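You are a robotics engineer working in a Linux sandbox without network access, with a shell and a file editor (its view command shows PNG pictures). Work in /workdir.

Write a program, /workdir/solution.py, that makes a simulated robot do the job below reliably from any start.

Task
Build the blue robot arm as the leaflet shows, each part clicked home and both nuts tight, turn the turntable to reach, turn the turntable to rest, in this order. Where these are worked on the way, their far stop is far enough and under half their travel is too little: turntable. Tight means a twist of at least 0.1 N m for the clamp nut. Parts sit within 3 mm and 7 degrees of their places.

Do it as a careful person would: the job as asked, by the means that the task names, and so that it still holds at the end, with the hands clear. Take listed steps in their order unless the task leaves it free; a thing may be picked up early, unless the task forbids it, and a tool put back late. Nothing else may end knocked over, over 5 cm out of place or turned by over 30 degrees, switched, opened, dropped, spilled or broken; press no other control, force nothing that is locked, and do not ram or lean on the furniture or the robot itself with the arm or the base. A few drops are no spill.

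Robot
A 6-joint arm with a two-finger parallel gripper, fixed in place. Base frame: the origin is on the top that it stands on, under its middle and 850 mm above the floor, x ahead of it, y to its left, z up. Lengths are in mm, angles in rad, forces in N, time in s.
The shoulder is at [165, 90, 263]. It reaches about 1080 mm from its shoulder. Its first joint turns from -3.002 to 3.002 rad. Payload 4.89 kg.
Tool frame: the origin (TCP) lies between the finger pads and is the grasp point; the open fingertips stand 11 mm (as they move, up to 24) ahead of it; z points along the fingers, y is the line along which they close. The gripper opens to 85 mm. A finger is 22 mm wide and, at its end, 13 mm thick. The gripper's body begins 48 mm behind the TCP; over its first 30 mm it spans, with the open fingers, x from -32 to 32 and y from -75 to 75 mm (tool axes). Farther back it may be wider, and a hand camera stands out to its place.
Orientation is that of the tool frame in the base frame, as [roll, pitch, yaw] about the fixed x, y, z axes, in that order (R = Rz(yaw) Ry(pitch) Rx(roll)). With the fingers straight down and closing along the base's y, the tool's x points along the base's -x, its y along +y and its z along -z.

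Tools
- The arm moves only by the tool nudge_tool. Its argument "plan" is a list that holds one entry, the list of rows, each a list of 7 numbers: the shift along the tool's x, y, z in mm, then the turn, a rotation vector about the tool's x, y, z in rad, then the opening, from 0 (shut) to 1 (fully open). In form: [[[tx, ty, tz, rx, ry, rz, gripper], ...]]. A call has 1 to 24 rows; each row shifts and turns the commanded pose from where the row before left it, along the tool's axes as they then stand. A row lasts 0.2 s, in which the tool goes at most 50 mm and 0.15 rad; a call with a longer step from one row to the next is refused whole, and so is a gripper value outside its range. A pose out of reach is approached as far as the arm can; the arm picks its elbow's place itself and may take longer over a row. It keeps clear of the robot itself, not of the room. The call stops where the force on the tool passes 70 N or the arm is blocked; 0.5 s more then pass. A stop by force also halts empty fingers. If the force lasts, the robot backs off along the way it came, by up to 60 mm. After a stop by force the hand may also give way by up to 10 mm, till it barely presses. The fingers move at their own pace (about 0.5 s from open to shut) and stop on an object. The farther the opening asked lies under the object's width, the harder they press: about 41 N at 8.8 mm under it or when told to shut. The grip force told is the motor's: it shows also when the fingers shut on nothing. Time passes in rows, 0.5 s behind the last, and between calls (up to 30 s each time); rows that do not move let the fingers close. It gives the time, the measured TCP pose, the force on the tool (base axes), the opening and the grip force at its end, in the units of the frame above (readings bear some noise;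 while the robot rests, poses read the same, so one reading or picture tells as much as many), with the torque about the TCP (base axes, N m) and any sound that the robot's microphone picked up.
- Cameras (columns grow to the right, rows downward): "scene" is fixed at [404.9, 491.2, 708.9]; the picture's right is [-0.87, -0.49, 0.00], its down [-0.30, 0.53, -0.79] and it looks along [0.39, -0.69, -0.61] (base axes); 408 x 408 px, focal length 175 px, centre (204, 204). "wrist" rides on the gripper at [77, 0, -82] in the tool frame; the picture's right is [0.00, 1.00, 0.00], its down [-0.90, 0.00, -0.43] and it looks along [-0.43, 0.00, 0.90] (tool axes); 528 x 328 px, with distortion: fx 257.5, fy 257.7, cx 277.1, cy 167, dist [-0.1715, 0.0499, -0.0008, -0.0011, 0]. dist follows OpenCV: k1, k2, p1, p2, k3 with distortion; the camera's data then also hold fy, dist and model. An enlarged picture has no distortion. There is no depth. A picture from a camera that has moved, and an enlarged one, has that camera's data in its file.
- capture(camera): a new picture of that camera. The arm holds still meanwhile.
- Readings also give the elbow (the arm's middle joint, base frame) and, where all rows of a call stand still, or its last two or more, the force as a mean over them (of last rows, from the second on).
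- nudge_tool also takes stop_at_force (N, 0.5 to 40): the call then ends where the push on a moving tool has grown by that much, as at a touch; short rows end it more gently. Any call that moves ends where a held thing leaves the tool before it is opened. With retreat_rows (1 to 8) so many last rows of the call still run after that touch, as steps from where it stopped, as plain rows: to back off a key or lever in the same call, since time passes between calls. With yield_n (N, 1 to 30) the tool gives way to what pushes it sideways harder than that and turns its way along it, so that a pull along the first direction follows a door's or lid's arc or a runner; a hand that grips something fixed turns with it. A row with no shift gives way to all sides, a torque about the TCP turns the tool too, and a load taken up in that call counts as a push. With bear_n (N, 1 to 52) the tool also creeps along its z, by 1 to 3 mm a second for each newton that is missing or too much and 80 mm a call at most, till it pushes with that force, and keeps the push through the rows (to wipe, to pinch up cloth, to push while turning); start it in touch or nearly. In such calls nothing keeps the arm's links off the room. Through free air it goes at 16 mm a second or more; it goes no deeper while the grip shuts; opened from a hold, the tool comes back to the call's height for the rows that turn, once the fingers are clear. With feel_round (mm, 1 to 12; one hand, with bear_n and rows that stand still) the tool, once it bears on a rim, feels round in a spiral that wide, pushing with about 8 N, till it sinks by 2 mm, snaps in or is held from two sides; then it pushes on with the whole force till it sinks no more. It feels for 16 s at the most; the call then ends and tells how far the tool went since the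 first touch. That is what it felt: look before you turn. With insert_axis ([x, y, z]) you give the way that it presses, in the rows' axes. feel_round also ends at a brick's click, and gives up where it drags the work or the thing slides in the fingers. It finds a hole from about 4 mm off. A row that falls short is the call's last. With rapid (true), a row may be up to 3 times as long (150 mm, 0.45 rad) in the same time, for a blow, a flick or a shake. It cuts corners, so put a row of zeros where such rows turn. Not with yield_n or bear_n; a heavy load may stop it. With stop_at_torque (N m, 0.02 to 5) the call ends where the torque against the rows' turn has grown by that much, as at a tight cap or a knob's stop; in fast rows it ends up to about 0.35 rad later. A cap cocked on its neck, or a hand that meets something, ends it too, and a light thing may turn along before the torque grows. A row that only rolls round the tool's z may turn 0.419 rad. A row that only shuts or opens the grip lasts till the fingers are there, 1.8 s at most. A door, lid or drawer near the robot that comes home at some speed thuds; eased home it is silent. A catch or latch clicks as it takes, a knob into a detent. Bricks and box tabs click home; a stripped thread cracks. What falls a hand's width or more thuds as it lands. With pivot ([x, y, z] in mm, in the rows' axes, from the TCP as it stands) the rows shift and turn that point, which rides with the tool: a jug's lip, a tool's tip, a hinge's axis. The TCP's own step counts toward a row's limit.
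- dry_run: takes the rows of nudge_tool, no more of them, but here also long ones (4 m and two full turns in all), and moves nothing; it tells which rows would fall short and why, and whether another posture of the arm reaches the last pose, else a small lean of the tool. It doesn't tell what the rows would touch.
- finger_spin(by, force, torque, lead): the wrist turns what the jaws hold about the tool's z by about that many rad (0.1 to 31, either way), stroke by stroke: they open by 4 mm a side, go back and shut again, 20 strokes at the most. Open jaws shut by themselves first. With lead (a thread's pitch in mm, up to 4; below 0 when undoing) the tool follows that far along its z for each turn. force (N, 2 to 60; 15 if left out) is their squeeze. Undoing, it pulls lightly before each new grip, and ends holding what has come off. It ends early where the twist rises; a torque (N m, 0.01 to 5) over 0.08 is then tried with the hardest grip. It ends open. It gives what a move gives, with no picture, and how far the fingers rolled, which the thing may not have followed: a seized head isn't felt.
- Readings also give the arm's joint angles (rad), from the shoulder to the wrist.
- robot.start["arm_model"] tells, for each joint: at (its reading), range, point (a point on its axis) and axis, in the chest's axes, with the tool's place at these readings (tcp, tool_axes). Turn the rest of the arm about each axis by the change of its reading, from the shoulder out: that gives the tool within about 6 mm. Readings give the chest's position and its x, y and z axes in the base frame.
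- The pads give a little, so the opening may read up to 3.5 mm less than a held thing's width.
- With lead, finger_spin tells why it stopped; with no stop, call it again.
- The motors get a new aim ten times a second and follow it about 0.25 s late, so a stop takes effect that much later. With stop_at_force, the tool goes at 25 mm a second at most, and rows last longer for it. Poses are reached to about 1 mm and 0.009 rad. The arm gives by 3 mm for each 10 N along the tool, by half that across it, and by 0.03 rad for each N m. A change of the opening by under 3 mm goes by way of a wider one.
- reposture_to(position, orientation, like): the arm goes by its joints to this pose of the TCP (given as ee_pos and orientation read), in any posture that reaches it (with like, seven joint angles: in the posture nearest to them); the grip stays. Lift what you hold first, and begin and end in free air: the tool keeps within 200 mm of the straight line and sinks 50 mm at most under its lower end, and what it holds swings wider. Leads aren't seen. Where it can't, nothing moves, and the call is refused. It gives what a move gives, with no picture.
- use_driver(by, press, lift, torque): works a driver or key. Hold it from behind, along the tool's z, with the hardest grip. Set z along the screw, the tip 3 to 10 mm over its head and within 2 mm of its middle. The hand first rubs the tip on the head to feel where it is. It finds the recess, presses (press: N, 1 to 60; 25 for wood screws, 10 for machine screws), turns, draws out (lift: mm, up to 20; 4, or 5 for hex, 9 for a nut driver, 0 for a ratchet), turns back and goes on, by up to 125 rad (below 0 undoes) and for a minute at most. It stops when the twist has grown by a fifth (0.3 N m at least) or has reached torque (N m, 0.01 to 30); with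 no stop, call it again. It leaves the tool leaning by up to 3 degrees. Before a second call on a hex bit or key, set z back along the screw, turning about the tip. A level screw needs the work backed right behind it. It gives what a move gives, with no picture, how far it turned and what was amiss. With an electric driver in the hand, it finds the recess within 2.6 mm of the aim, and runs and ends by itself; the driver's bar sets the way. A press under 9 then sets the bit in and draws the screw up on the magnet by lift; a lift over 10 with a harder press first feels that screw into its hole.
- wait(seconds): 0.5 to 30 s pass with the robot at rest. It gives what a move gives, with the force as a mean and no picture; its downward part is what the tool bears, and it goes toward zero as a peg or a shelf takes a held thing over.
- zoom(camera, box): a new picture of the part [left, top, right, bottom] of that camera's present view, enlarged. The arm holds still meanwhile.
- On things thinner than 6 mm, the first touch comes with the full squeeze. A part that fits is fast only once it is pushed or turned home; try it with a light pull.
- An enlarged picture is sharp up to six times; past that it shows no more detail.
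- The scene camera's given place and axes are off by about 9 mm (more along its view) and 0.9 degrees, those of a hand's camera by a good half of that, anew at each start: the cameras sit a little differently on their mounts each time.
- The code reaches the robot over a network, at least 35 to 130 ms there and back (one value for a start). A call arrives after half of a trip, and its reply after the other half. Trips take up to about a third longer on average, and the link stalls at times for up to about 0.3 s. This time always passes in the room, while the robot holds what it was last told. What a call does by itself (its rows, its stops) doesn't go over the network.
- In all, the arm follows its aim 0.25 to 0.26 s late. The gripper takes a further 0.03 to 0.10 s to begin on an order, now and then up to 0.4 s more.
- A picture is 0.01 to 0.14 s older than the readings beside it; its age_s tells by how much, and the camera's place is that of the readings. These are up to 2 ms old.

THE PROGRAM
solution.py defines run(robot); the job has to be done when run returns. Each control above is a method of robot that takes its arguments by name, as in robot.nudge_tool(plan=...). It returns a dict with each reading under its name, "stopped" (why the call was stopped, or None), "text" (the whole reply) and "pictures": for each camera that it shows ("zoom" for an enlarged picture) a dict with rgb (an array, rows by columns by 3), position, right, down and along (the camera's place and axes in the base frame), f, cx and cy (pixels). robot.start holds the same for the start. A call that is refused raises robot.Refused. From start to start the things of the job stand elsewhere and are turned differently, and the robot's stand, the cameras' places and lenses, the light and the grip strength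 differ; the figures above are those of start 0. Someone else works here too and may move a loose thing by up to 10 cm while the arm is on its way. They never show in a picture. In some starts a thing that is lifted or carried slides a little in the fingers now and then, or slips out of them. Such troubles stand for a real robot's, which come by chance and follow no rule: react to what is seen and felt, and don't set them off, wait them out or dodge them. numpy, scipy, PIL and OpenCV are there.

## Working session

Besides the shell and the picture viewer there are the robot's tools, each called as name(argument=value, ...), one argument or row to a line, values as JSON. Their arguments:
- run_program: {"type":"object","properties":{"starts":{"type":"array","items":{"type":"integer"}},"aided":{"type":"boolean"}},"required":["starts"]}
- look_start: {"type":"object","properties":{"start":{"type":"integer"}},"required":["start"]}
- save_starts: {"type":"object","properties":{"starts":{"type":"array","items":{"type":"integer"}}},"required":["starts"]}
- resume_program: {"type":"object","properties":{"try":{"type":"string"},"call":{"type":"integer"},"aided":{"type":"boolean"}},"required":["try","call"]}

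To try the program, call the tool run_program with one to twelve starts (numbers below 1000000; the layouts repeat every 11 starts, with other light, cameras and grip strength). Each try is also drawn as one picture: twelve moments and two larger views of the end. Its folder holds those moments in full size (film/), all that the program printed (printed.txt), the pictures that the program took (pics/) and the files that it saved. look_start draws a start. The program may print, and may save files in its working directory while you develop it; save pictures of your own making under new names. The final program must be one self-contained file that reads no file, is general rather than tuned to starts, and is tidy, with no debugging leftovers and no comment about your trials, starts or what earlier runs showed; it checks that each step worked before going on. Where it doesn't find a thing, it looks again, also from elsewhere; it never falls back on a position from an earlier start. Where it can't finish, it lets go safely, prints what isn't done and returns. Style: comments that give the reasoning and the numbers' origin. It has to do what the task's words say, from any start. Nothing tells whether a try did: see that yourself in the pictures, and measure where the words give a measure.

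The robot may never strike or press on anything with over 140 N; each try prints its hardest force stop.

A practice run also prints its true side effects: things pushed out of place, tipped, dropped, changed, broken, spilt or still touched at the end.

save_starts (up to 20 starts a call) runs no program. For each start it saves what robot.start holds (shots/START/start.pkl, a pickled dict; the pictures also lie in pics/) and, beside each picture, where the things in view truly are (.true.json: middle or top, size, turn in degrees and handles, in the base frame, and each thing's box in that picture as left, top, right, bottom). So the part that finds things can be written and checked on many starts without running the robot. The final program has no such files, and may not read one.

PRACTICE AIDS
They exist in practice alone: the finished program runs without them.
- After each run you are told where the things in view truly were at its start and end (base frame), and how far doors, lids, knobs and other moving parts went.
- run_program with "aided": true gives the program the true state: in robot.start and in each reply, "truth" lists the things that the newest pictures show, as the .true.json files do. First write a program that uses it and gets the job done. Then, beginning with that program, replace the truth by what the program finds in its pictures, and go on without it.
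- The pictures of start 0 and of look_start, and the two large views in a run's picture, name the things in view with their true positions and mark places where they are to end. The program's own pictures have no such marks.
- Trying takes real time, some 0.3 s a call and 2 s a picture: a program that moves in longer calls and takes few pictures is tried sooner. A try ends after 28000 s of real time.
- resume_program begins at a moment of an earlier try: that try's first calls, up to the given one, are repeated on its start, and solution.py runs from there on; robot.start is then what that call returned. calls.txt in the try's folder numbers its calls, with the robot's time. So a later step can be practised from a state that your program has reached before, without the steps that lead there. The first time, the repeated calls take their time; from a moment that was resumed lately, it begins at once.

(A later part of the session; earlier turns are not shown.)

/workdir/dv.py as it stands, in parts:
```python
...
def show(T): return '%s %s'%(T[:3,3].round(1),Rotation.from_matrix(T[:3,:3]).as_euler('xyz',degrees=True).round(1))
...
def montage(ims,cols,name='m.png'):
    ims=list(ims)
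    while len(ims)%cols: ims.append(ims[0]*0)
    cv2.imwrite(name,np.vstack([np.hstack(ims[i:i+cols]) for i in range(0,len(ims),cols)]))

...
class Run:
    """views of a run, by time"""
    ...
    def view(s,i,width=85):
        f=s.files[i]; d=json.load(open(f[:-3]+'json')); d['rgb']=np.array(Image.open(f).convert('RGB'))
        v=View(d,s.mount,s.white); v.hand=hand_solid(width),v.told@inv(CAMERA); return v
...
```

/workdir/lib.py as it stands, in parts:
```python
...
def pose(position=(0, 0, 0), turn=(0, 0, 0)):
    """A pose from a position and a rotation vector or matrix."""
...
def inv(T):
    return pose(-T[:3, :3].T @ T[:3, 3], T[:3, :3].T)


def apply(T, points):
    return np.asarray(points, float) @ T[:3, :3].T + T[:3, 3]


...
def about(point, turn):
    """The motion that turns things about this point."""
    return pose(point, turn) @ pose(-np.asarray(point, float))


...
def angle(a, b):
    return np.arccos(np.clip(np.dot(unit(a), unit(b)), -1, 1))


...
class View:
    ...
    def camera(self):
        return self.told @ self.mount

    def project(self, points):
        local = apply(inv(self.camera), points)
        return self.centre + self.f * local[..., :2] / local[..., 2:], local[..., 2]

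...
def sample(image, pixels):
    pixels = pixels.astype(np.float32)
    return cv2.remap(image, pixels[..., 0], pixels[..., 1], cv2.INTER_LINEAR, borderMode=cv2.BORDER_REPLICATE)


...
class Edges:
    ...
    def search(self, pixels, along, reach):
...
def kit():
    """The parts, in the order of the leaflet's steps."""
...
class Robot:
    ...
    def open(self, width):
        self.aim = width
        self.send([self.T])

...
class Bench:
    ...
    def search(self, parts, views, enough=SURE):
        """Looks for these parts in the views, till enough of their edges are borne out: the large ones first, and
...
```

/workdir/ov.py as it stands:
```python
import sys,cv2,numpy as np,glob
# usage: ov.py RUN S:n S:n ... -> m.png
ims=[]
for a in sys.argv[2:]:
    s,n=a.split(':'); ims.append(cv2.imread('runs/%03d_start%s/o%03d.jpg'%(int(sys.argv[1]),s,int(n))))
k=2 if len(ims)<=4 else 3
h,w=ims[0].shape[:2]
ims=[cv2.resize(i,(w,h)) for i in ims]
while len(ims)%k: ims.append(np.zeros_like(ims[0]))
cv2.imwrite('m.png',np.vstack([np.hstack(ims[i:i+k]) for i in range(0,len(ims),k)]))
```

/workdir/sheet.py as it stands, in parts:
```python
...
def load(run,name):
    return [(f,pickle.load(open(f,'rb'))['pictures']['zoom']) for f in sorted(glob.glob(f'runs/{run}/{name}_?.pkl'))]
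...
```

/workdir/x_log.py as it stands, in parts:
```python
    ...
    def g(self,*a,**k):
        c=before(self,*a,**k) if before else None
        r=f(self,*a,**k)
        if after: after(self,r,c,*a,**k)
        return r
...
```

```bash
cd /workdir && grep -n "== claw plate" runs/029_start46/log.txt | head -1; awk '/== claw plate/{f=1} f' runs/029_start46/log.txt | cut -c1-230
```

```text
110: 971 == claw plate  rt 1260 cpu 153
 971 == claw plate  rt 1260 cpu 153
 984   examine 0.61 [808.5  84.3   8.1][  0.2  -0.  148.1] moved 0.1 0.00 ['o43', 'o44']
 984   take w13.8+12 tip[ 0.  0. 10.] dir[ 0.  0. -1.] lean 0 roll -2.7 cost 1.0 seat 
1002   holds w14.0 25N [-0.4  0.   0.4][0.  0.2 0. ]
1011   regard 0.35 0.53 drift 0.3 [-0.7 -0.  -0.4][0.1 0.  0.3] 
1011   track 0.43 [-0.   0.5  0. ][0.  0.  0.2] angle -0.5 ['o45']
1020      nudge_ {'stop_at_force': 4} h=0.3 F [-0.3 -0.6  0.2] w14.0 ['heard: snap', 'stopped in row 16: force']
1020   home True [-0.1 -0.2  0.3][ 0.2 -0.  -0.3]
1024   sits claw plate True 0.64 0.66 [ 0.1  0.  -0.4][-0.2  1.  -0.2] ['o46']
1024 == claw servo  rt 1317 cpu 159
1033   examine 0.71 [683.6  40.3   8. ][  0.    0.1 179.4] moved 0.1 0.01 ['o47', 'o48']
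1033   take w32.0+12 tip[-6.  0. 14.] dir[-0.3  0.  -1. ] lean 15 roll 3.0 cost 3.4 seat 
1054   holds w32.0 25N [ 0.6  0.  -0.2][0.  0.1 0. ]
1064   regard 0.22 0.42 drift 0.1 [-0.6  0.1 -0.4][ 0.2  0.2 -0.1] 
1064   track 0.51 [ 0.4 -0.2  0. ][ 0.   0.  -0.2] angle -0.7 ['o49']
1070      nudge_ {'stop_at_force': 4} h=0.7 F [-0.3 -0.1  0.3] w32.0 ['heard: snap', 'stopped in row 11: force']
1070   home True [ 0.6 -0.1  0.7][0.  0.2 0.2]
1074   sits claw servo True 0.65 0.65 [ 0.7 -0.2 -0.5][ 0.1 -0.7  0.3] ['o50']
1074 == green claw finger  rt 1388 cpu 169
1085   examine 0.60 [733.7 143.    1.2][ 0.8  7.6 82.5] moved 0.2 0.01 ['o51', 'o52']
1085   take w9.2+12 tip[-19.  -8.   4.] dir[ 0.2  0.1 -1. ] lean 9 roll -1.9 cost 3.9 seat 
1097   SETBACK it no longer lies where it did
1097 == green claw finger  rt 1407 cpu 171
1109   examine 0.00 [736.7 144.5   0.8][ 0.5  8.1 83.2] moved 3.7 0.02 ['o53', 'o54']
1109   search 2 {'green cla': 0.55}
1109   examine 0.55 [699.2 228.8   0. ][-0.   0.1 88.8] moved 0.1 0.00 ['o55', 'o56']
1132   examine 0.51 [699.3 229.    0.1][-0.1 -0.1 88.4] moved 0.2 0.01 ['o57', 'o58']
1132   take w9.2+12 tip[-23. -10.   8.] dir[-0.5 -0.2 -0.9] lean 30 roll -1.7 cost 7.9 seat 
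1152   holds w9.6 25N [ 0.3  0.  -0.1][ 0.  -0.1  0. ]
1152   SETBACK no free way was found
1152   parking [834.4  -3.8   8. ][  0.   0. -30.] [834.4  -3.8   8. ][  0.   0. -30.]
1152   SETBACK no free way was found
1152   SETBACK no free way was found
1156      nudge_ {'stop_at_force': 6} h=-170.6 F [-0.5  0.7 -1.1] w9.6 ['heard: pop, pop', 'stopped in row 1: force']
1160      nudge_ {'stop_at_force': 3} h=-230.2 F [ 0.  -0.7 -0.5] w9.6 ['heard: thud, thud']
1162   SETBACK no free way was found
1162 == green claw finger  rt 1476 cpu 181
1179   examine 0.45 [697.7 228.3   0.1][ 0.2 -0.1 92.1] moved 5.3 0.06 ['o59', 'o60']
1179   search 2 {'green cla': 0.45}
1179   take w9.2+12 tip[-23. -10.   8.] dir[-0.5 -0.2 -0.9] lean 30 roll -1.8 cost 9.4 seat 
1199   holds w9.0 24N [-0.   0.  -0.5][ 0.  -0.3  0. ]
1199   SETBACK no free way was found
1199   parking [834.4  -3.8   8. ][  0.   0. -30.] [834.4  -3.8   8. ][  0.   0. -30.]
1199   SETBACK no free way was found
1199   SETBACK no free way was found
1236      nudge_ {'stop_at_force': 3} h=-200.9 F [-1.1  0.5  1. ] w9.0 ['stopped in row 3: force']
1238 == green claw finger  rt 1535 cpu 189
1248   examine 0.09 [807.8  33.9  26.9][ 11.6 -22.8  57.6] moved 7.2 0.14 ['o61', 'o62']
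1248   search 2 {'green cla': 0.46}
1248   examine 0.46 [809.4  41.7   8. ][ 0.1  0.1 57.1] moved 0.0 0.00 ['o63', 'o64']
1258   examine 0.48 [809.4  41.8   8. ][-0.1 -0.  57.1] moved 0.1 0.00 ['o65', 'o66']
1258   take w9.2+12 tip[-19.  -8.   4.] dir[ 0.  0. -1.] lean 0 roll -1.6 cost 3.3 seat 
1272   holds w9.1 25N [-0.4  0.  -0.3][ 0. -0. -0.]
1281   regard 0.25 0.37 drift 0.4 [-0.5 -0.1 -0.4][-0.1 -0.4  0.2] 
1281   track 0.07 [0. 0. 0.][0. 0. 0.] angle -0.7 ['o67']
1281   track 0.12 [0. 0. 0.][0. 0. 0.] angle -0.7 ['o68']
1286   track 0.17 [0. 0. 0.][0. 0. 0.] angle 0.0 ['o69']
1294   track 0.20 [0. 0. 0.][0. 0. 0.] angle 0.0 ['o70']
1305   track 0.23 [-0.6 -1.2  0. ][ 0.   0.  -3.5] angle 0.7 ['o71']
1305   SOUGHT BASE [0.8 0.7 0. ][0.  0.  0.2]
1313   regard 0.31 0.38 drift 0.3 [-0.2 -0.4 -0.1][-0.1  0.   0.2] 
1313   track 0.15 [0. 0. 0.][0. 0. 0.] angle 0.7 ['o72']
1313   track 0.08 [0. 0. 0.][0. 0. 0.] angle 0.7 ['o73']
1317   track 0.16 [0. 0. 0.][0. 0. 0.] angle 4.0 ['o74']
1326   track 0.22 [0. 0. 0.][0. 0. 0.] angle 0.0 ['o75']
1338   track 0.23 [-0.5 -1.2  0. ][ 0.   0.  -3.1] angle 1.2 ['o76']
1338   SOUGHT BASE [ 0.2 -0.2  0. ][ 0.   0.  -0.1]
1347   regard 0.34 0.36 drift 0.1 [0.2 0.3 0.2][-0.1  0.1 -0. ] 
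1347   track 0.11 [0. 0. 0.][0. 0. 0.] angle 1.2 ['o77']
1347   track 0.12 [0. 0. 0.][0. 0. 0.] angle 1.2 ['o78']
1351   track 0.15 [0. 0. 0.][0. 0. 0.] angle 8.0 ['o79']
1358   track 0.20 [0. 0. 0.][0. 0. 0.] angle 8.0 ['o80']
1370   track 0.23 [-0.4 -1.3  0. ][ 0.   0.  -4.1] angle 0.2 ['o81']
1370   SOUGHT BASE [-0.5  0.2  0. ][0.  0.  0.1]
1379   regard 0.34 0.40 drift 0.1 [-0.2 -0.2 -0.1][-0.  -0.2  0.1] 
1379   track 0.11 [0. 0. 0.][0. 0. 0.] angle 0.2 ['o82']
1379   track 0.14 [0. 0. 0.][0. 0. 0.] angle 0.2 ['o83']
1385   track 0.14 [0. 0. 0.][0. 0. 0.] angle 4.0 ['o84']
1392   track 0.21 [0. 0. 0.][0. 0. 0.] angle 0.0 ['o85']
1403   track 0.23 [-0.5 -1.2  0. ][ 0.   0.  -0.7] angle -0.5 ['o86']
1403   SOUGHT BASE [ 0.5 -0.1  0. ][ 0.   0.  -0.1]
1403   SETBACK it did not go into its seat
1403   parking [834.4  -3.8   8. ][  0.   0. -30.] [834.4  -3.8   8. ][  0.   0. -30.]
1412   regard 0.25 0.30 drift 0.2 [-0.1  0.3 -0. ][-0.1  0.6 -0.2] 
1416      nudge_ {'stop_at_force': 3} h=-227.8 F [-0.4 -0.7  0. ] w9.1 ['stopped in row 10: force']
1418 == green claw finger  rt 1796 cpu 248
1426   examine 0.44 [834.1  -4.1   8. ][  0.1   0.1 -29.9] moved 0.5 0.00 ['o87', 'o88']
1426   search 2 {'green cla': 0.45}
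1426   take w9.2+12 tip[-19.  -8.   4.] dir[ 0.  0. -1.] lean 0 roll -0.1 cost 4.7 seat 
1441   holds w9.9 24N [ 0.6  0.  -0.1][-0.   0.1  0. ]
1449   regard 0.28 0.38 drift 0.2 [-0.4 -0.1 -0.3][ 0.1 -0.6 -0.5] 
1449   track 0.09 [0. 0. 0.][0. 0. 0.] angle -0.5 ['o89']
1449   track 0.14 [0. 0. 0.][0. 0. 0.] angle -0.5 ['o90']
1455   track 0.14 [0. 0. 0.][0. 0. 0.] angle 8.0 ['o91']
1464   track 0.19 [0. 0. 0.][0. 0. 0.] angle 0.0 ['o92']
1476   track 0.10 [0. 0. 0.][0. 0. 0.] angle 84.0 ['o93']
1476 GIVING UP Traceback (most recent call last):
  File "solution.py", line 2409, in run
    try: job.do()
         ~~~~~~^^
  File "solution.py", line 2324, in do
    self.build()
    ~~~~~~~~~~^^
  File "solution.py", line 2274, in build
    self.handle(part, straight)
    ~~~~~~~~~~~^^^^^^^^^^^^^^^^
  File "solution.py", line 2360, in g
    r=f(self,*a,**k)
  File "solution.py", line 2196, in handle
    self.insert(planner)
    ~~~~~~~~~~~^^^^^^^^^
  File "solution.py", line 2360, in g
    r=f(self,*a,**k)
  File "solution.py", line 2089, in insert
    self.seek_base()
    ~~~~~~~~~~~~~~^^
  File "solution.py", line 2360, in g
    r=f(self,*a,**k)
  File "solution.py", line 1827, in seek_base
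    raise Stuck("the base is no longer to be found")
<run_path>.Stuck: the base is no longer to be found

1491      nudge_ {'stop_at_force': 3} h=-228.0 F [-1.   0.  -0.1] w9.6 ['stopped in row 8: force']
1498 END rt 1877 cpu 269
```

```bash
cd /workdir && cut -c1-230 runs/029_start51/log.txt | head -90
```

```text
  36 calibrated True [850.8 200.6   0. ][ 0.   0.  -3.5] [-1.5  0.6 -1.6] [-2.  -2.1  4.9]
  73   search 9 {'battery p': 0.37, 'control b': 0.4, 'shoulder ': 0.4, 'clamp bar': 0.65, 'left clam': 0.6, 'right cla': 0.59, 'upper arm': 0.48, 'elbow ser': 0.45, 'servo cli': 0.63, 'forearm': 0.29, 'claw plat': 0.46, 'claw ser
  73 == battery pack  rt 617 cpu 125
 110   examine 0.36 [619.2 -86.1   7.1][  0.2 -15.6  80. ] moved 0.4 0.01 ['o1', 'o2']
 110   search 2 {'battery p': 0.36}
 110   take w29.7+12 tip[-0.  0. 14.] dir[ 0.  0. -1.] lean 16 roll -1.9 cost 0.9 seat 
 141   holds w30.0 26N [0.6 0.  0.5][ 0. -0.  0.]
 144      nudge_ {} h=65.9 F [-0.3  0.4  0.2] w0.0 ['heard: thud, thud', 'stopped in row 2: the held thing left the tool']
 144   SETBACK it slipped out of the fingers
 144 == battery pack  rt 690 cpu 142
 151   examine 0.01 [705.  -13.8  14.3][  0.4 -12.9  63.2] moved 2.5 0.08 ['o3', 'o4']
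 151   search 2 {'battery p': 0.31}
 151   examine 0.39 [726.7 -78.7  29.7][ 179.8   -0.1 -118.1] moved 0.1 0.00 ['o5', 'o6']
 171   examine 0.34 [726.3 -78.8  29.7][-179.7   -0.3   63. ] moved 0.3 3.12 ['o7', 'o8']
 171   search 2 {'battery p': 0.34}
 171   take w51.7+12 tip[0. 3. 6.] dir[0.  0.5 0.9] lean 30 roll 0.2 cost 19.3 PARK 
 203   holds w52.0 26N [0.3 0.  0.5][ 0.  -0.3  0. ]
 203   parking [610.1  15.2  22.9][ -90.    -0.1 -180. ] [610.1  15.2  22.9][ -90.    -0.1 -180. ]
 213   regard 0.35 0.55 drift 0.2 [0.6 0.  0.6][-0.2 -1.8 -0.3] 
 216      nudge_ {'stop_at_force': 3} h=13.6 F [-0.3  0.3  1.3] w52.0 ['stopped in row 10: force']
 218 == battery pack  rt 800 cpu 178
 229   examine 0.42 [610.1  -6.6  23. ][  90.3    0.  -178.7] moved 0.3 3.14 ['o9', 'o10']
 229   search 2 {'battery p': 0.42}
 229   take w51.7+12 tip[ 0.  1. 12.] dir[ 0.  -0.7 -0.7] lean 45 roll -1.5 cost 10.0 PARK 
 266   holds w52.0 25N [-0.5  0.  -0.7][0.  0.1 0. ]
 266   parking [610.1   4.3   8.1][ 0.  -0.1 -0. ] [610.1   4.3   8.1][ 0.  -0.1 -0. ]
 276   regard 0.33 0.62 drift 0.2 [ 0.4 -0.3  0.3][-0.4  0.3  0.3] 
 278      nudge_ {'stop_at_force': 3} h=-1.5 F [0.7 0.2 1.2] w52.0 ['stopped in row 10: force']
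 281 == battery pack  rt 877 cpu 204
 290   examine 0.41 [610.3   3.9  29.8][-179.8    0.1    0.7] moved 0.5 3.14 ['o11', 'o12']
 290   search 2 {'battery p': 0.4}
 290   take w51.7+12 tip[ 0. -1. 10.] dir[0.  0.7 0.7] lean 45 roll -1.4 cost 17.9 PARK 
 316   holds w52.0 26N [-0.7  0.  -0.1][0.  0.1 0. ]
 316   parking [610.1  15.2  22.9][ -90.    -0.1 -180. ] [610.1  15.2  22.9][ -90.    -0.1 -180. ]
 326   regard 0.08 0.24 drift 0.3 [ 0.9 -0.2  0.8][-0.2 -3.1  0.1] 
 329      nudge_ {'stop_at_force': 3} h=13.4 F [0.4 0.8 0.1] w52.0 ['stopped in row 9: force']
 331 == battery pack  rt 917 cpu 217
 340   examine 0.39 [610.4  -6.5  22.9][  90.    -0.2 -179.3] moved 0.2 3.14 ['o13', 'o14']
 340   search 2 {'battery p': 0.4}
 340   take w51.7+12 tip[ 0.  1. 12.] dir[ 0.  -0.7 -0.7] lean 45 roll -1.4 cost 10.0 PARK 
 382      nudge_ {} h=47.4 F [ 0.4 -1.1 -0.1] w0.2 ['stopped in row 4: the held thing left the tool']
 382   SETBACK it slipped out of the fingers
 383 == battery pack  rt 971 cpu 243
 393   examine 0.41 [607.5   9.5  22.9][  89.7   -0.1 -177.7] moved 4.1 0.04 ['o15', 'o16']
 393   search 2 {'battery p': 0.41}
 393   take w51.7+12 tip[ 0.  1. 11.] dir[ 0.  -1.  -0.3] lean 15 roll 1.4 cost 11.4 PARK 
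 434   holds w51.9 26N [-0.6  0.   0.8][ 0. -0.  0.]
 434   parking [607.8   3.   16.5][ 34.4  -0.1 -60.1] [610.1   4.3   8.1][  0.   -0.1 -60. ]
 440   regard 0.22 0.39 drift 0.1 [ 0.4 -0.   0.5][-0.1  1.6  0.3] 
 442      nudge_ {'stop_at_force': 3} h=5.8 F [-0.1 -1.1  1.1] w51.9 ['stopped in row 10: force']
 446 == battery pack  rt 1047 cpu 271
 453   examine 0.42 [610.6   4.1  29.8][179.9  -0.1 -60.8] moved 0.6 3.14 ['o17', 'o18']
 453   search 2 {'battery p': 0.42}
 453   take w51.7+12 tip[ 0. -1. 10.] dir[0.  0.7 0.7] lean 45 roll -0.4 cost 17.8 PARK 
 480   holds w52.1 25N [ 0.1  0.  -0.4][0.  0.1 0. ]
 480   parking [610.1  15.2  22.9][ -90.    -0.1 -180. ] [610.1  15.2  22.9][ -90.    -0.1 -180. ]
 488   regard 0.29 0.33 drift 0.2 [0.1 0.1 0. ][ 0.3 -0.5 -0.3] 
 492      nudge_ {'stop_at_force': 3} h=13.2 F [ 0.2 -0.5  1. ] w52.1 ['stopped in row 10: force']
 494 == battery pack  rt 1112 cpu 288
 504   examine 0.41 [610.5  -6.9  22.9][  90.    -0.1 -179.2] moved 0.4 3.14 ['o19', 'o20']
 504   search 2 {'battery p': 0.41}
 504   take w51.7+12 tip[ 0.  1. 11.] dir[ 0.  -1.  -0.3] lean 15 roll 1.4 cost 11.4 PARK 
 544   holds w52.0 26N [-0.4  0.   0.2][ 0.  -0.1  0. ]
 544   parking [607.8   3.   16.5][ 34.4  -0.1 -60.1] [610.1   4.3   8.1][  0.   -0.1 -60. ]
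 550   regard 0.28 0.36 drift 0.4 [ 0.2 -0.2  0.3][-0.1  1.3  0.5] 
 552      nudge_ {'stop_at_force': 3} h=5.8 F [0.5 0.  0.9] w52.0 ['stopped in row 10: force']
 555 == battery pack  rt 1182 cpu 316
 562   examine 0.43 [611.1   4.3  29.8][180.   -0.1 -60.8] moved 1.0 3.14 ['o21', 'o22']
 562   search 2 {'battery p': 0.42}
 562   take w51.7+12 tip[ 0. -1. 10.] dir[0.  0.7 0.7] lean 45 roll -0.4 cost 17.8 PARK 
 587   holds w51.7 26N [0.2 0.  0.8][0. 0. 0.]
 587   parking [610.1  15.2  22.9][ -90.    -0.1 -180. ] [610.1  15.2  22.9][ -90.    -0.1 -180. ]
 595   regard 0.25 0.33 drift 0.5 [ 0.2 -0.2  0.1][ 0.2 -0.2 -0.2] 
 599      nudge_ {'stop_at_force': 3} h=12.7 F [-0.2 -0.3  0.6] w51.7 ['stopped in row 10: force']
 601 == battery pack  rt 1229 cpu 332
 610   examine 0.40 [609.9  -6.8  23. ][  90.    -0.3 -179.5] moved 0.4 3.14 ['o23', 'o24']
 610   search 2 {'battery p': 0.4}
 610   take w51.7+12 tip[ 0.  1. 11.] dir[ 0.  -1.  -0.3] lean 15 roll 1.4 cost 11.4 PARK 
 649   holds w52.5 26N [0.1 0.  0.3][ 0.  -0.2  0. ]
 649   parking [607.8   3.   16.5][ 34.4  -0.1 -60.1] [610.1   4.3   8.1][  0.   -0.1 -60. ]
 655   regard 0.27 0.36 drift 0.1 [ 0.  -0.1  0.1][-0.4  1.7  0.9] 
 658      nudge_ {'stop_at_force': 3} h=6.4 F [0.7 0.5 0.5] w52.5 ['stopped in row 10: force']
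 661 == battery pack  rt 1351 cpu 361
 667   examine 0.41 [610.4   4.1  29.8][-179.8    0.   -60.7] moved 0.4 3.14 ['o25', 'o26']
 667   search 2 {'battery p': 0.41}
 667   take w51.7+12 tip[ 0. -1. 10.] dir[0.  0.7 0.7] lean 45 roll -0.4 cost 17.8 PARK 
 691   holds w52.1 26N [0.  0.  0.9][0.  0.1 0. ]
 691   parking [610.1  15.2  22.9][ -90.    -0.1 -180. ] [610.1  15.2  22.9][ -90.    -0.1 -180. ]
 698   regard 0.25 0.29 drift 0.2 [-0.3 -0.1 -0.3][ 0.1  0.4 -0.1] 
 702      nudge_ {'stop_at_force': 3} h=13.0 F [ 0.9 -0.5 -0.2] w52.1 ['stopped in row 10: force']
```

```bash
cd /workdir && python3 ov.py 29 51:1 51:2 51:7 51:8 51:11 51:12 51:17 51:18 51:9
```

```text
(no output)
```

View /workdir/m.png

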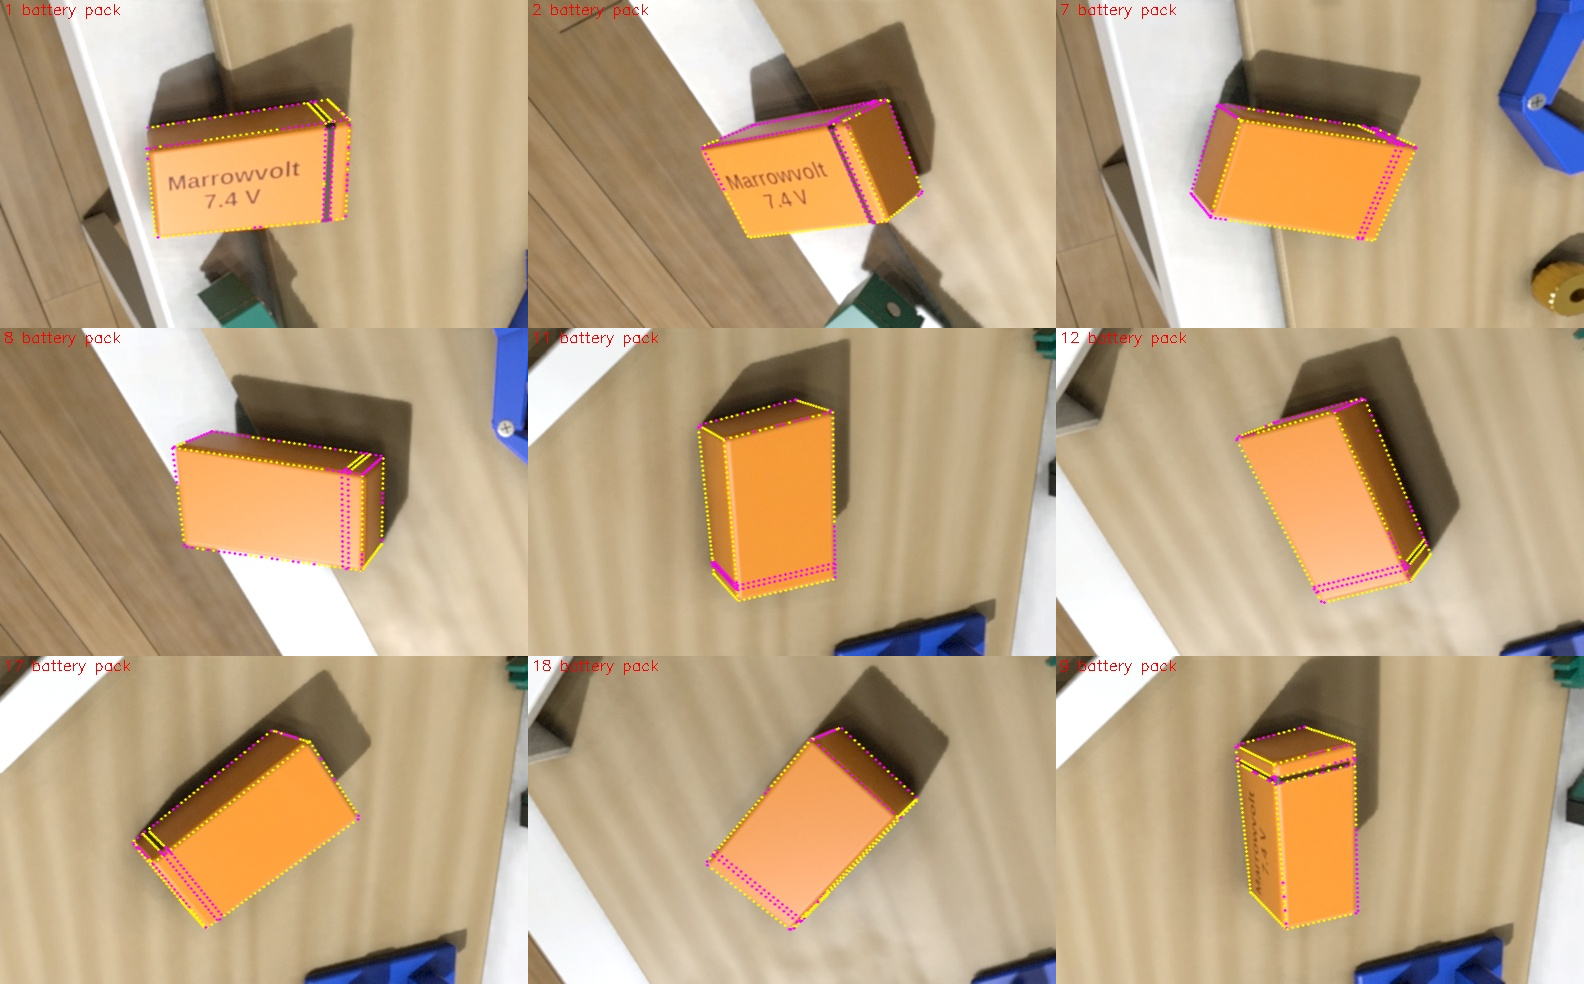

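```bash
cd /workdir && awk '$2>135 && $2<153' runs/029_start51/calls.txt | cut -c1-200; ls runs/029_start51 runs/029_start51/film; ls runs/029_start51/pics | wc -l; cat > t31.py <<'E'
from dv import *
r=Run(29,51)
for i,(n,t) in enumerate(r.calls): print(i,t,end='; ')
E
python3 t31.py
```

```text
71 135.6 s nudge_tool
72 136.4 s nudge_tool
73 137.9 s nudge_tool
74 138.7 s nudge_tool
75 139.7 s nudge_tool
76 141.0 s nudge_tool
77 142.3 s nudge_tool
78 143.4 s nudge_tool
79 144.5 s nudge_tool
80 147.4 s nudge_tool
81 148.5 s wait
82 148.6 s zoom
83 150.3 s nudge_tool
84 151.4 s wait
85 151.4 s zoom
runs/029_start51:
calls.txt
film
film.png
log.txt
o001.jpg
o002.jpg
o003.jpg
o004.jpg
o005.jpg
o006.jpg
o007.jpg
o008.jpg
o009.jpg
o010.jpg
o011.jpg
o012.jpg
o013.jpg
o014.jpg
o015.jpg
o016.jpg
o017.jpg
o018.jpg
o019.jpg
o020.jpg
o021.jpg
o022.jpg
o023.jpg
o024.jpg
o025.jpg
o026.jpg
o027.jpg
o028.jpg
o029.jpg
o030.jpg
o031.jpg
o032.jpg
pics
printed.txt
solution.py
state0144.pkl
state0381.pkl

runs/029_start51/film:
00_0s.png
01_26s.png
02_50s.png
03_72s.png
04_147s.png
05_217s.png
06_273s.png
07_340s.png
08_446s.png
09_562s.png
10_680s.png
11_847s.png
154
0 6.0; 1 7.3; 2 10.4; 3 16.8; 4 19.6; 5 22.1; 6 26.5; 7 33.9; 8 36.4; 9 45.1; 10 50.7; 11 53.1; 12 55.7; 13 58.5; 14 61.1; 15 64.5; 16 67.1; 17 70.0; 18 73.3; 19 106.7; 20 110.1; 21 132.3; 22 148.6; 23 151.4; 24 168.0; 25 171.5; 26 196.4; 27 213.1; 28 225.2; 29 228.7; 30 259.7; 31 275.6; 32 286.8; 33 290.2; 34 307.6; 35 325.7; 36 337.0; 37 340.5; 38 372.3; 39 389.3; 40 392.7; 41 425.1; 42 439.6; 43 449.3; 44 452.8; 45 472.7; 46 488.5; 47 500.6; 48 504.0; 49 535.3; 50 549.5; 51 559.2; 52 561.9; 53 580.9; 54 595.1; 55 607.5; 56 610.4; 57 643.0; 58 655.0; 59 664.6; 60 667.5; 61 681.9; 62 698.5; 63 710.2; 64 713.0; 65 733.1; 66 747.8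; 67 757.5; 68 760.9; 69 774.4; 70 789.0; 71 800.9; 72 804.2; 73 827.1; 74 838.8; 
```

```bash
cd /workdir && cat > t31.py <<'E'
from dv import *
r=Run(29,51)
ims=[cv2.imread(r.files[i]) for i in (12,21,22,23,28,29,31,32,33)]
montage(ims,3)
import pickle
s=pickle.load(open(r.d+'/state0144.pkl','rb'))
print(show(s['T']),show(s['board']))
for p,(T,_) in zip(kit(),s['parts']): print(p.name,T is not None and show(T))
E
python3 t31.py
```

```text
[701.5 -15.8 113.1] [ 175.6   10.9 -117.9] [610.1   4.3   0. ] [ 0.  0. -0.]
battery pack [701.7 -13.6  14. ] [  4.4 -10.9  62.1]
control board [965.3  51.2   0. ] [  0.    0.1 120.1]
shoulder servo [512.  127.8   0.1] [ 0.1  0.1 85.1]
clamp bar [857.3  40.6   5.2] [0.  6.8 0.9]
left clamp nut [797.3   3.5   8. ] [ 0.1 -0.   9. ]
right clamp nut [307.3  64.9   0. ] [-0.1  0.1  4.1]
upper arm [365.4  60.1  15.8] [ 92.3   0.4 109.1]
elbow servo [364.6 -36.8   0. ] [   0.     0.1 -103.2]
servo clip [554.9 -46.7   8. ] [  0.1   0.  121.2]
forearm [670.4 -99.6   8.5] [   0.9   -0.5 -163.9]
claw plate [737.7  56.5   8.1] [-0.   0.1  2.7]
claw servo [ 458.3 -100.2    0. ] [ -0.1   0.  -61. ]
green claw finger [580.1  93.2   8. ] [  12.8   -7.2 -167.7]
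blue claw finger [696.5   4.6   8.1] [ -0.1  -0.1 179.6]
```

View /workdir/m.png

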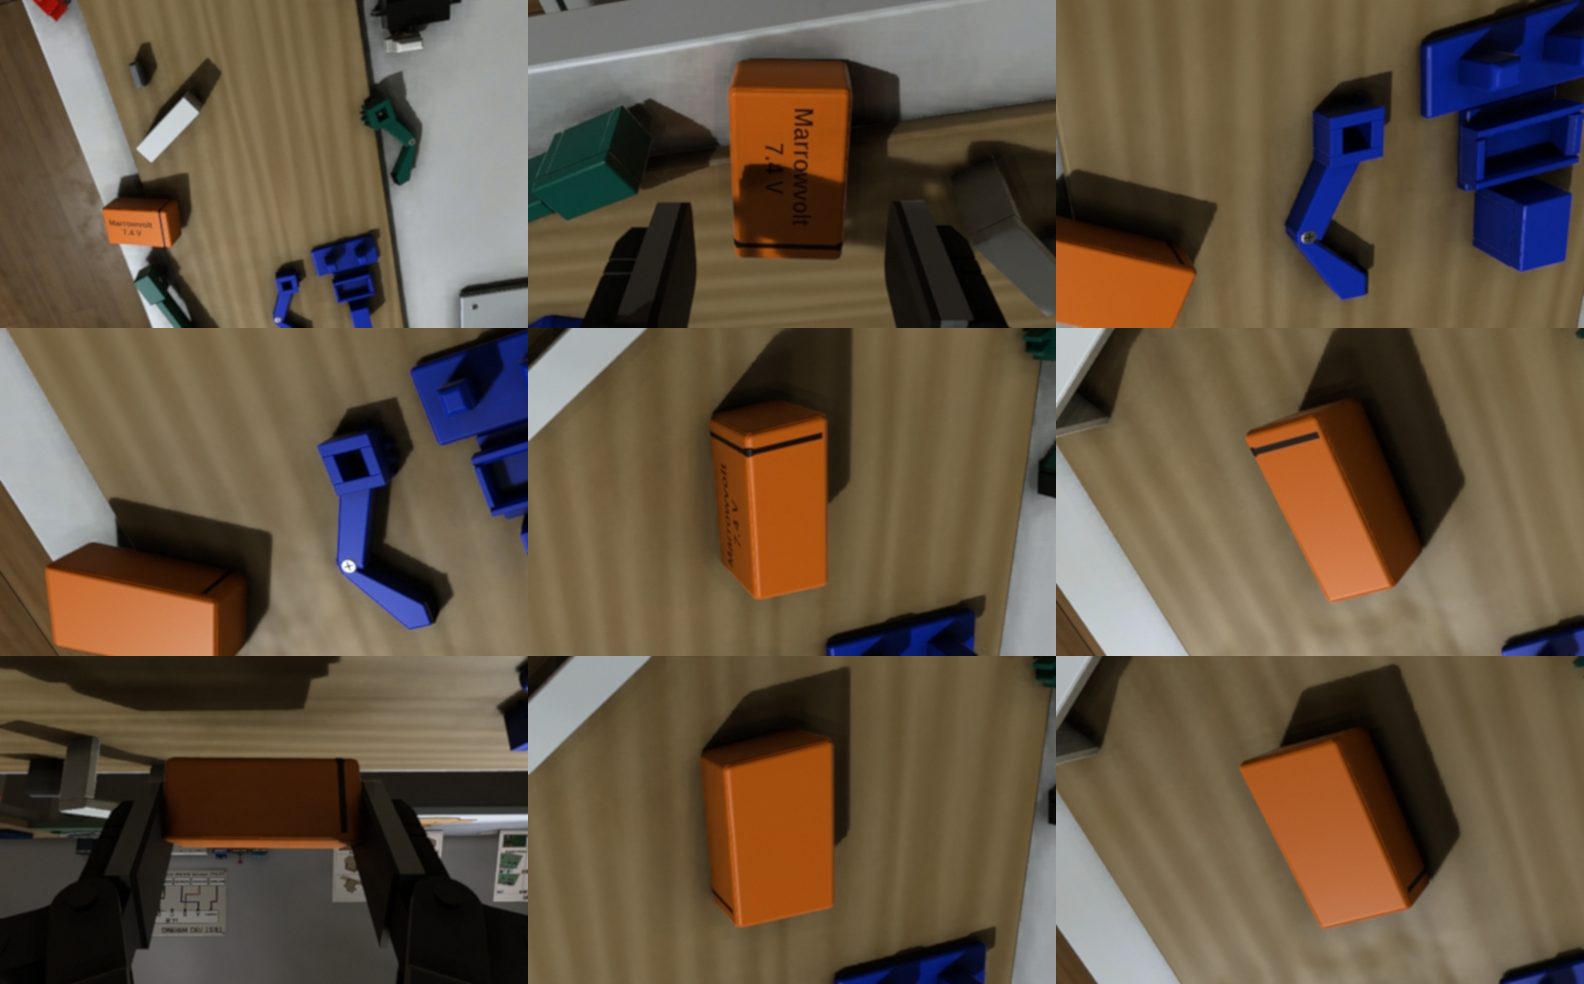

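```bash
cd /workdir && cat > t32.py <<'E'
from dv import *
K={p.name:p for p in kit()}
for f in sorted(glob.glob('runs/0[12]*/log.txt')):
    L=open(f).read().split('\n'); name=None
    for i,l in enumerate(L):
        m=re.search(r'== (.*?) +(ASIDE )?rt',l)
        if m: name=m[1]
        if 'SETBACK it slipped' in l:
            t=int(l.split()[0]); fs=[g for g in glob.glob(os.path.dirname(f)+'/state*.pkl') if abs(int(g[-8:-4])-t)<=1]
            if not fs or 'DROP' in ' '.join(L[i-3:i]): continue
            s=pickle.load(open(fs[0],'rb')); p=K[name]; T=s['T']@s['H']; c=apply(T,p.solid.centre); low=apply(T,p.solid.corners)[:,2].min()
            land=None
            for k in L[i+1:]:
                m=re.search(r'examine (\S+) \[(.*?)\]\[(.*?)\]',k)
                if m and float(m[1])>.28: land=apply(pose(np.array(m[2].split(),float),Rotation.from_euler('xyz',np.array(m[3].split(),float),degrees=True).as_matrix()),p.solid.centre); break
                if 'take' in k: break
            th=[int(k.split()[0]) for k in L[:i] if 'holds' in k][-1]
            B=inv(s['board']); 
            print(f[5:17],'%-18s'%name,'after %2ds'%(t-th),'low %3.0f'%low,'at',apply(B,c)[:2].round(),'went',land is not None and (apply(B,land)-apply(B,c))[:2].round(),'z',(B[:3,:3]@s['T'][:3,2]).round(1))
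E
python3 t32.py; echo; grep -h -B1 -A3 "no longer lies" runs/02[489]*/log.txt | grep -c SETB; grep -A1 "==" runs/02[489]*/log.txt | grep -E "examine 0\.[01]" | wc -l; grep -B2 -E "examine 0\.[01]" runs/02[489]*/log.txt | grep -B1 -A1 "==" | grep -v -E "==|examine|^--" | cut -c1-100
```

```text
017_start0/l shoulder servo     after  2s low  98 at [-94. 108.] went [ 53. -45.] z [ 0.  -0.3 -1. ]
017_start0/l elbow servo        after  2s low 110 at [-82.   9.] went [-38. -14.] z [-0. -0. -1.]
018_start5/l upper arm          after  6s low 123 at [134. 193.] went [-105.  -26.] z [ 0.  -0.5 -0.9]
021_start11/ left clamp nut     after 601s low 119 at [123. 218.] went False z [-0.  0. -1.]
024_start23/ elbow servo        after  4s low 162 at [-162.  133.] went [-64.  -9.] z [-0.  0. -1.]
025_start24/ claw servo         after 69s low  35 at [-78. 137.] went [0. 7.] z [-0.   0.5 -0.9]
025_start25/ upper arm          after  2s low 172 at [-230.   13.] went False z [-0.6  0.6 -0.5]
028_start35/ control board      after  4s low  69 at [258. 177.] went [4. 2.] z [-0. -0. -1.]
028_start36/ claw plate         after 48s low  34 at [380.  84.] went [-3. -2.] z [ 0.4  0.3 -0.9]
029_start45/ control board      after  4s low  70 at [203.  61.] went [ 8. 32.] z [-0.  0. -1.]
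029_start47/ elbow servo        after 48s low  36 at [-118.   97.] went [ 16. -26.] z [-0.  -0.4 -0.9]
029_start49/ blue claw finger   after  2s low  72 at [-161.   23.] went [-18. -17.] z [-0. -0. -1.]
029_start51/ battery pack       after  3s low  70 at [ 92. -15.] went [ 25. -68.] z [ 0.   0.2 -1. ]
029_start51/ battery pack       after 66s low  42 at [ 1. -1.] went [-4. 17.] z [-0.  -0.7 -0.7]
029_start52/ elbow servo        after  5s low 206 at [ -1. 160.] went [-164.   52.] z [-0.  0. -1.]
029_start52/ forearm            after  4s low  71 at [-218.   23.] went [-46. -33.] z [ 0. -0. -1.]
029_start52/ forearm            after  8s low   8 at [-61.  -1.] went [-0. -0.] z [ 0.3 -0.4 -0.9]

6
20
runs/024_start10/log.txt- 936   sits upper arm True 0.68 0.69 [-0.3  0.7  0.2][-0.2 -0.3  0.5] ['o36
runs/024_start18/log.txt- 255   SETBACK it no longer lies where it did
runs/024_start22/log.txt- 572   SETBACK it no longer lies where it did
runs/024_start23/log.txt- 981   SETBACK it slipped out of the fingers
runs/028_start34/log.txt- 991   SETBACK it no longer lies where it did
runs/028_start35/log.txt- 184   SETBACK it slipped out of the fingers
runs/028_start36/log.txt- 962   SETBACK it slipped out of the fingers
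runs/028_start37/log.txt-1026   SETBACK it no longer lies where it did
runs/028_start39/log.txt- 520   SETBACK it no longer lies where it did
runs/028_start42/log.txt- 922   sits upper arm True 0.70 0.70 [0.3 0.  0.3][-0.2 -0.2 -0.3] ['o32']
runs/029_start45/log.txt- 201   SETBACK it slipped out of the fingers
runs/029_start46/log.txt-1097   SETBACK it no longer lies where it did
runs/029_start46/log.txt-1236      nudge_ {'stop_at_force': 3} h=-200.9 F [-1.1  0.5  1. ] w9.0 ['st
runs/029_start47/log.txt- 965   SETBACK it slipped out of the fingers
runs/029_start49/log.txt- 294   SETBACK the fingers shut to 0 mm on it, not to 16
runs/029_start49/log.txt-1141   SETBACK it slipped out of the fingers
runs/029_start51/log.txt- 144   SETBACK it slipped out of the fingers
runs/029_start52/log.txt- 886   SETBACK it slipped out of the fingers
runs/029_start52/log.txt-1064   SETBACK it slipped out of the fingers
runs/029_start52/log.txt-1160   SETBACK it slipped out of the fingers
```

```bash
cd /workdir && cat > t33.py <<'E'
from dv import *
def metric(T,view):
    face = apply(T, np.stack([*np.meshgrid(np.arange(-18, 16, 0.5), np.arange(-10, 10, 0.5)), np.full((40,68),21.7)],-1))
    a=angle(view.camera[:3, 3] - face[20,34], T[:3, 2])
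    if a>1.45: return None
    s=sample(view.rgb, view.project(face)[0])[...,0]
    s=cv2.GaussianBlur(s,(0,0),0.7)
    c=cv2.morphologyEx(s,cv2.MORPH_CLOSE,np.ones((7,7)))
    d,u=np.percentile(s,(3,60))
    return 'a%.2f old%.2f new%.2f lum%.2f'%(a,d/u,np.percentile(s/c,4),u)
b=kit()[0]
for rn,st in [(29,51)]+[(29,s) for s in (43,44,45,46,47,48,49,50,52,53)]+[(28,s) for s in range(32,43)]:
    r=Run(rn,st); name=None
    for l in r.log:
        m=re.search(r'== (.*?) +(ASIDE )?rt',l)
        if m: name=m[1]
        m=re.search(r'^ *(\d+) +examine (\S+) \[(.*?)\]\[(.*?)\]',l)
        if m and name=='battery pack' and float(m[2])>.28:
            T=pose(np.array(m[3].split(),float),Rotation.from_euler('xyz',np.array(m[4].split(),float),degrees=True).as_matrix())
            i=max(i for i,(n,t) in enumerate(r.calls) if t<int(m[1])+.6)
            O=T@about(b.solid.centre,np.pi*X)
            print(st,m[1],m[4],[[metric(P,r.view(k)) for k in (i-1,i)] for P in (T,O)])
E
python3 t33.py
```

```text
51 110   0.2 -15.6  80.  [['a0.39 old0.63 new0.69 lum1.27', 'a0.81 old0.65 new0.73 lum1.26'], [None, None]]
51 151  179.8   -0.1 -118.1 [[None, None], ['a0.52 old0.98 new1.00 lum1.20', 'a0.76 old0.97 new1.00 lum1.31']]
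51 171 -179.7   -0.3   63.  [[None, None], ['a0.55 old0.99 new1.00 lum1.14', 'a0.54 old0.98 new1.00 lum1.22']]
51 229   90.3    0.  -178.7 [[None, 'a1.15 old0.69 new0.94 lum0.42'], ['a1.26 old0.68 new0.81 lum0.76', None]]
51 290 -179.8    0.1    0.7 [[None, None], ['a0.55 old0.99 new0.99 lum1.04', 'a0.54 old0.96 new1.00 lum1.13']]
51 340   90.    -0.2 -179.3 [[None, 'a1.15 old0.66 new0.93 lum0.37'], ['a1.27 old0.70 new0.80 lum0.76', None]]
51 393   89.7   -0.1 -177.7 [[None, 'a1.14 old0.69 new0.94 lum0.37'], ['a1.27 old0.68 new0.79 lum0.73', None]]
51 453 179.9  -0.1 -60.8 [[None, None], ['a0.55 old0.99 new1.00 lum1.11', 'a0.52 old0.96 new1.00 lum1.06']]
51 504   90.    -0.1 -179.2 [[None, 'a1.14 old0.68 new0.94 lum0.41'], ['a1.27 old0.70 new0.81 lum0.75', None]]
51 562 180.   -0.1 -60.8 [[None, None], ['a0.55 old0.99 new1.00 lum1.12', 'a0.54 old0.96 new1.00 lum1.17']]
51 610   90.    -0.3 -179.5 [[None, 'a1.14 old0.68 new0.94 lum0.41'], ['a1.26 old0.69 new0.80 lum0.70', None]]
51 667 -179.8    0.   -60.7 [[None, None], ['a0.55 old0.99 new1.00 lum1.06', 'a0.54 old0.96 new1.00 lum1.16']]
51 713  89.6  -0.  179.9 [[None, 'a1.13 old0.66 new0.94 lum0.40'], ['a1.27 old0.68 new0.80 lum0.78', None]]
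51 761 180.   -0.  -60.8 [[None, None], ['a0.55 old0.99 new1.00 lum1.12', 'a0.53 old0.96 new1.00 lum1.20']]
51 804   90.1   -0.1 -180.  [[None, 'a1.15 old0.66 new0.94 lum0.41'], ['a1.27 old0.69 new0.80 lum0.74', None]]
43 112  -0.2  -0.1 -65.7 [['a0.53 old0.45 new0.51 lum1.23', 'a0.54 old0.53 new0.59 lum1.18'], [None, None]]
44 118  0.2 -0.5 81.6 [['a0.55 old0.57 new0.63 lum1.19', 'a0.53 old0.59 new0.66 lum1.21'], [None, None]]
45 110 -0.1 -0.2  0.9 [['a0.53 old0.61 new0.68 lum1.07', 'a0.53 old0.62 new0.69 lum1.00'], [None, None]]
46 108  0.1 -0.2 19.8 [['a0.53 old0.54 new0.60 lum1.16', 'a0.56 old0.55 new0.61 lum1.22'], [None, None]]
47 117  -0.2  -0.1 131.2 [['a0.56 old0.57 new0.62 lum1.32', 'a0.59 old0.60 new0.65 lum1.25'], [None, None]]
48 113   0.2  -0.3 -68.  [['a0.53 old0.58 new0.64 lum1.32', 'a0.75 old0.53 new0.58 lum1.22'], [None, None]]
48 166  -0.3  -0.1 -59.7 [['a0.56 old0.50 new0.56 lum1.02', 'a0.54 old0.57 new0.61 lum1.14'], [None, None]]
49 114  0.3  0.1 38.2 [['a0.60 old0.63 new0.69 lum1.19', 'a0.56 old0.63 new0.69 lum1.26'], [None, None]]
50 139   9.2  11.  -50.2 [['a0.40 old0.61 new0.66 lum1.08', 'a0.78 old0.64 new0.71 lum1.02'], [None, None]]
52 118  0.1  8.8 16.9 [['a0.68 old0.62 new0.67 lum1.07', 'a0.72 old0.64 new0.69 lum1.06'], [None, None]]
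53 117  8.9 -8.8 42.8 [['a0.40 old0.65 new0.71 lum1.15', 'a0.75 old0.64 new0.71 lum1.25'], [None, None]]
32 109  -0.3  -0.1 -65.9 [['a0.55 old0.44 new0.51 lum1.05', 'a0.54 old0.52 new0.58 lum1.06'], [None, None]]
33 114 -0.1 -0.2 81.5 [['a0.52 old0.61 new0.67 lum1.20', 'a0.53 old0.64 new0.70 lum1.27'], [None, None]]
34 103 -0.1 -0.3  1.1 [['a0.54 old0.61 new0.66 lum1.14', 'a0.56 old0.60 new0.66 lum1.09'], [None, None]]
35 106  0.1 -0.1 19.8 [['a0.55 old0.54 new0.60 lum1.09', 'a0.54 old0.58 new0.63 lum1.03'], [None, None]]
36 109  -0.   -0.3 130.9 [['a0.57 old0.53 new0.59 lum1.14', 'a0.55 old0.57 new0.62 lum1.30'], [None, None]]
37 108   0.1  -0.2 -67.9 [['a0.53 old0.67 new0.72 lum1.08', 'a0.75 old0.63 new0.68 lum1.02'], [None, None]]
37 155   0.   -0.1 -59.6 [['a0.56 old0.59 new0.64 lum0.98', 'a0.52 old0.65 new0.70 lum1.00'], [None, None]]
38 113  0.   0.1 38.  [['a0.53 old0.54 new0.59 lum1.20', 'a0.52 old0.57 new0.62 lum1.15'], [None, None]]
39 134   8.5  11.5 -50.  [['a0.44 old0.59 new0.64 lum1.00', 'a0.77 old0.63 new0.68 lum0.93'], [None, None]]
40 107   0.1 -15.8  80.1 [['a0.42 old0.48 new0.54 lum1.25', 'a0.81 old0.48 new0.54 lum1.22'], [None, None]]
41 109  0.2  8.9 16.8 [['a0.68 old0.61 new0.68 lum1.09', 'a0.71 old0.63 new0.70 lum1.12'], [None, None]]
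42 112  8.6 -8.5 42.8 [['a0.42 old0.58 new0.63 lum1.11', 'a0.75 old0.57 new0.62 lum1.07'], [None, None]]
```

```bash
cd /workdir && sed -n 40,70p dv.py; ls runs/029_start46/*.pkl; python3 ov.py 29 46:57 46:58 46:59 46:69
```

```text
        v=View(d,s.mount,s.white); v.hand=hand_solid(width),v.told@inv(CAMERA); return v
    def before(s,t,n=2,width=85):
        k=[i for i,c in enumerate(s.calls) if c[1]<=t+0.6][-n:]
        return [s.view(i,width) for i in k]
    def examines(s):
        cur=None
        for l in s.log:
            if '==' in l: cur=l.split('==')[1].split('  ')[0].replace('ASIDE','').split(' rt')[0].strip()
            if ' examine ' in l:
                n=[float(v) for v in re.findall(r'-?\d+\.?\d*',l.split('moved')[0])]
                yield cur,n[0],n[1],pose(n[2:5],Rotation.from_euler('xyz',n[5:8],degrees=True).as_matrix())
def load_state(f):
    d=pickle.load(open(f,'rb')); b=Bench(); b.base,b.turntable,b.board=d['base'],d['turntable'],d['board']
    for p,(T,s) in zip(b.parts,d['parts']): p.T,p.seated=T,s
    return b,d
def why(b,p,twist=0):
    pl=Planner(b,p); gr=p.grasps; cnt=collections.Counter(); sp=pl.here
    bounds=gr.slant(p.T,STEEPEST)+gr.hold
    for s,g in zip(*np.nonzero(np.isfinite(bounds))):
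        if gr.own_cost(g)==np.inf: continue
        T=p.T@p.symmetries[s]@gr.G[g]; w=gr.width[g]; bx=swept(w,TIGHT,APPROACH); c=apply(T,box_corners(bx))
        if links(T) is None or links(drawn_back(T,APPROACH)) is None or links(raised(T,35)) is None: k='reach'
        elif (c[:,2]-b.ground(c,2)).min()<=1.2: k='ground'
        elif not sp.off_furniture(c): k='furn hand'
        elif nearest(apply(inv(T),sp.points),bx[:4])<1.5: k='fingers'
        elif nearest(apply(inv(T),sp.points),bx)<1.5: k='body'
        elif not sp.arm_fits(T): k='arm'
        elif sp.grip_cost(T,w,TIGHT,35)==np.inf: k='lift'
        else: k='ok'
        cnt[w,k]+=1
    print(dict(cnt))
runs/029_start46/state1097.pkl
runs/029_start46/state1151.pkl
runs/029_start46/state1162.pkl
runs/029_start46/state1198.pkl
runs/029_start46/state1403.pkl
```

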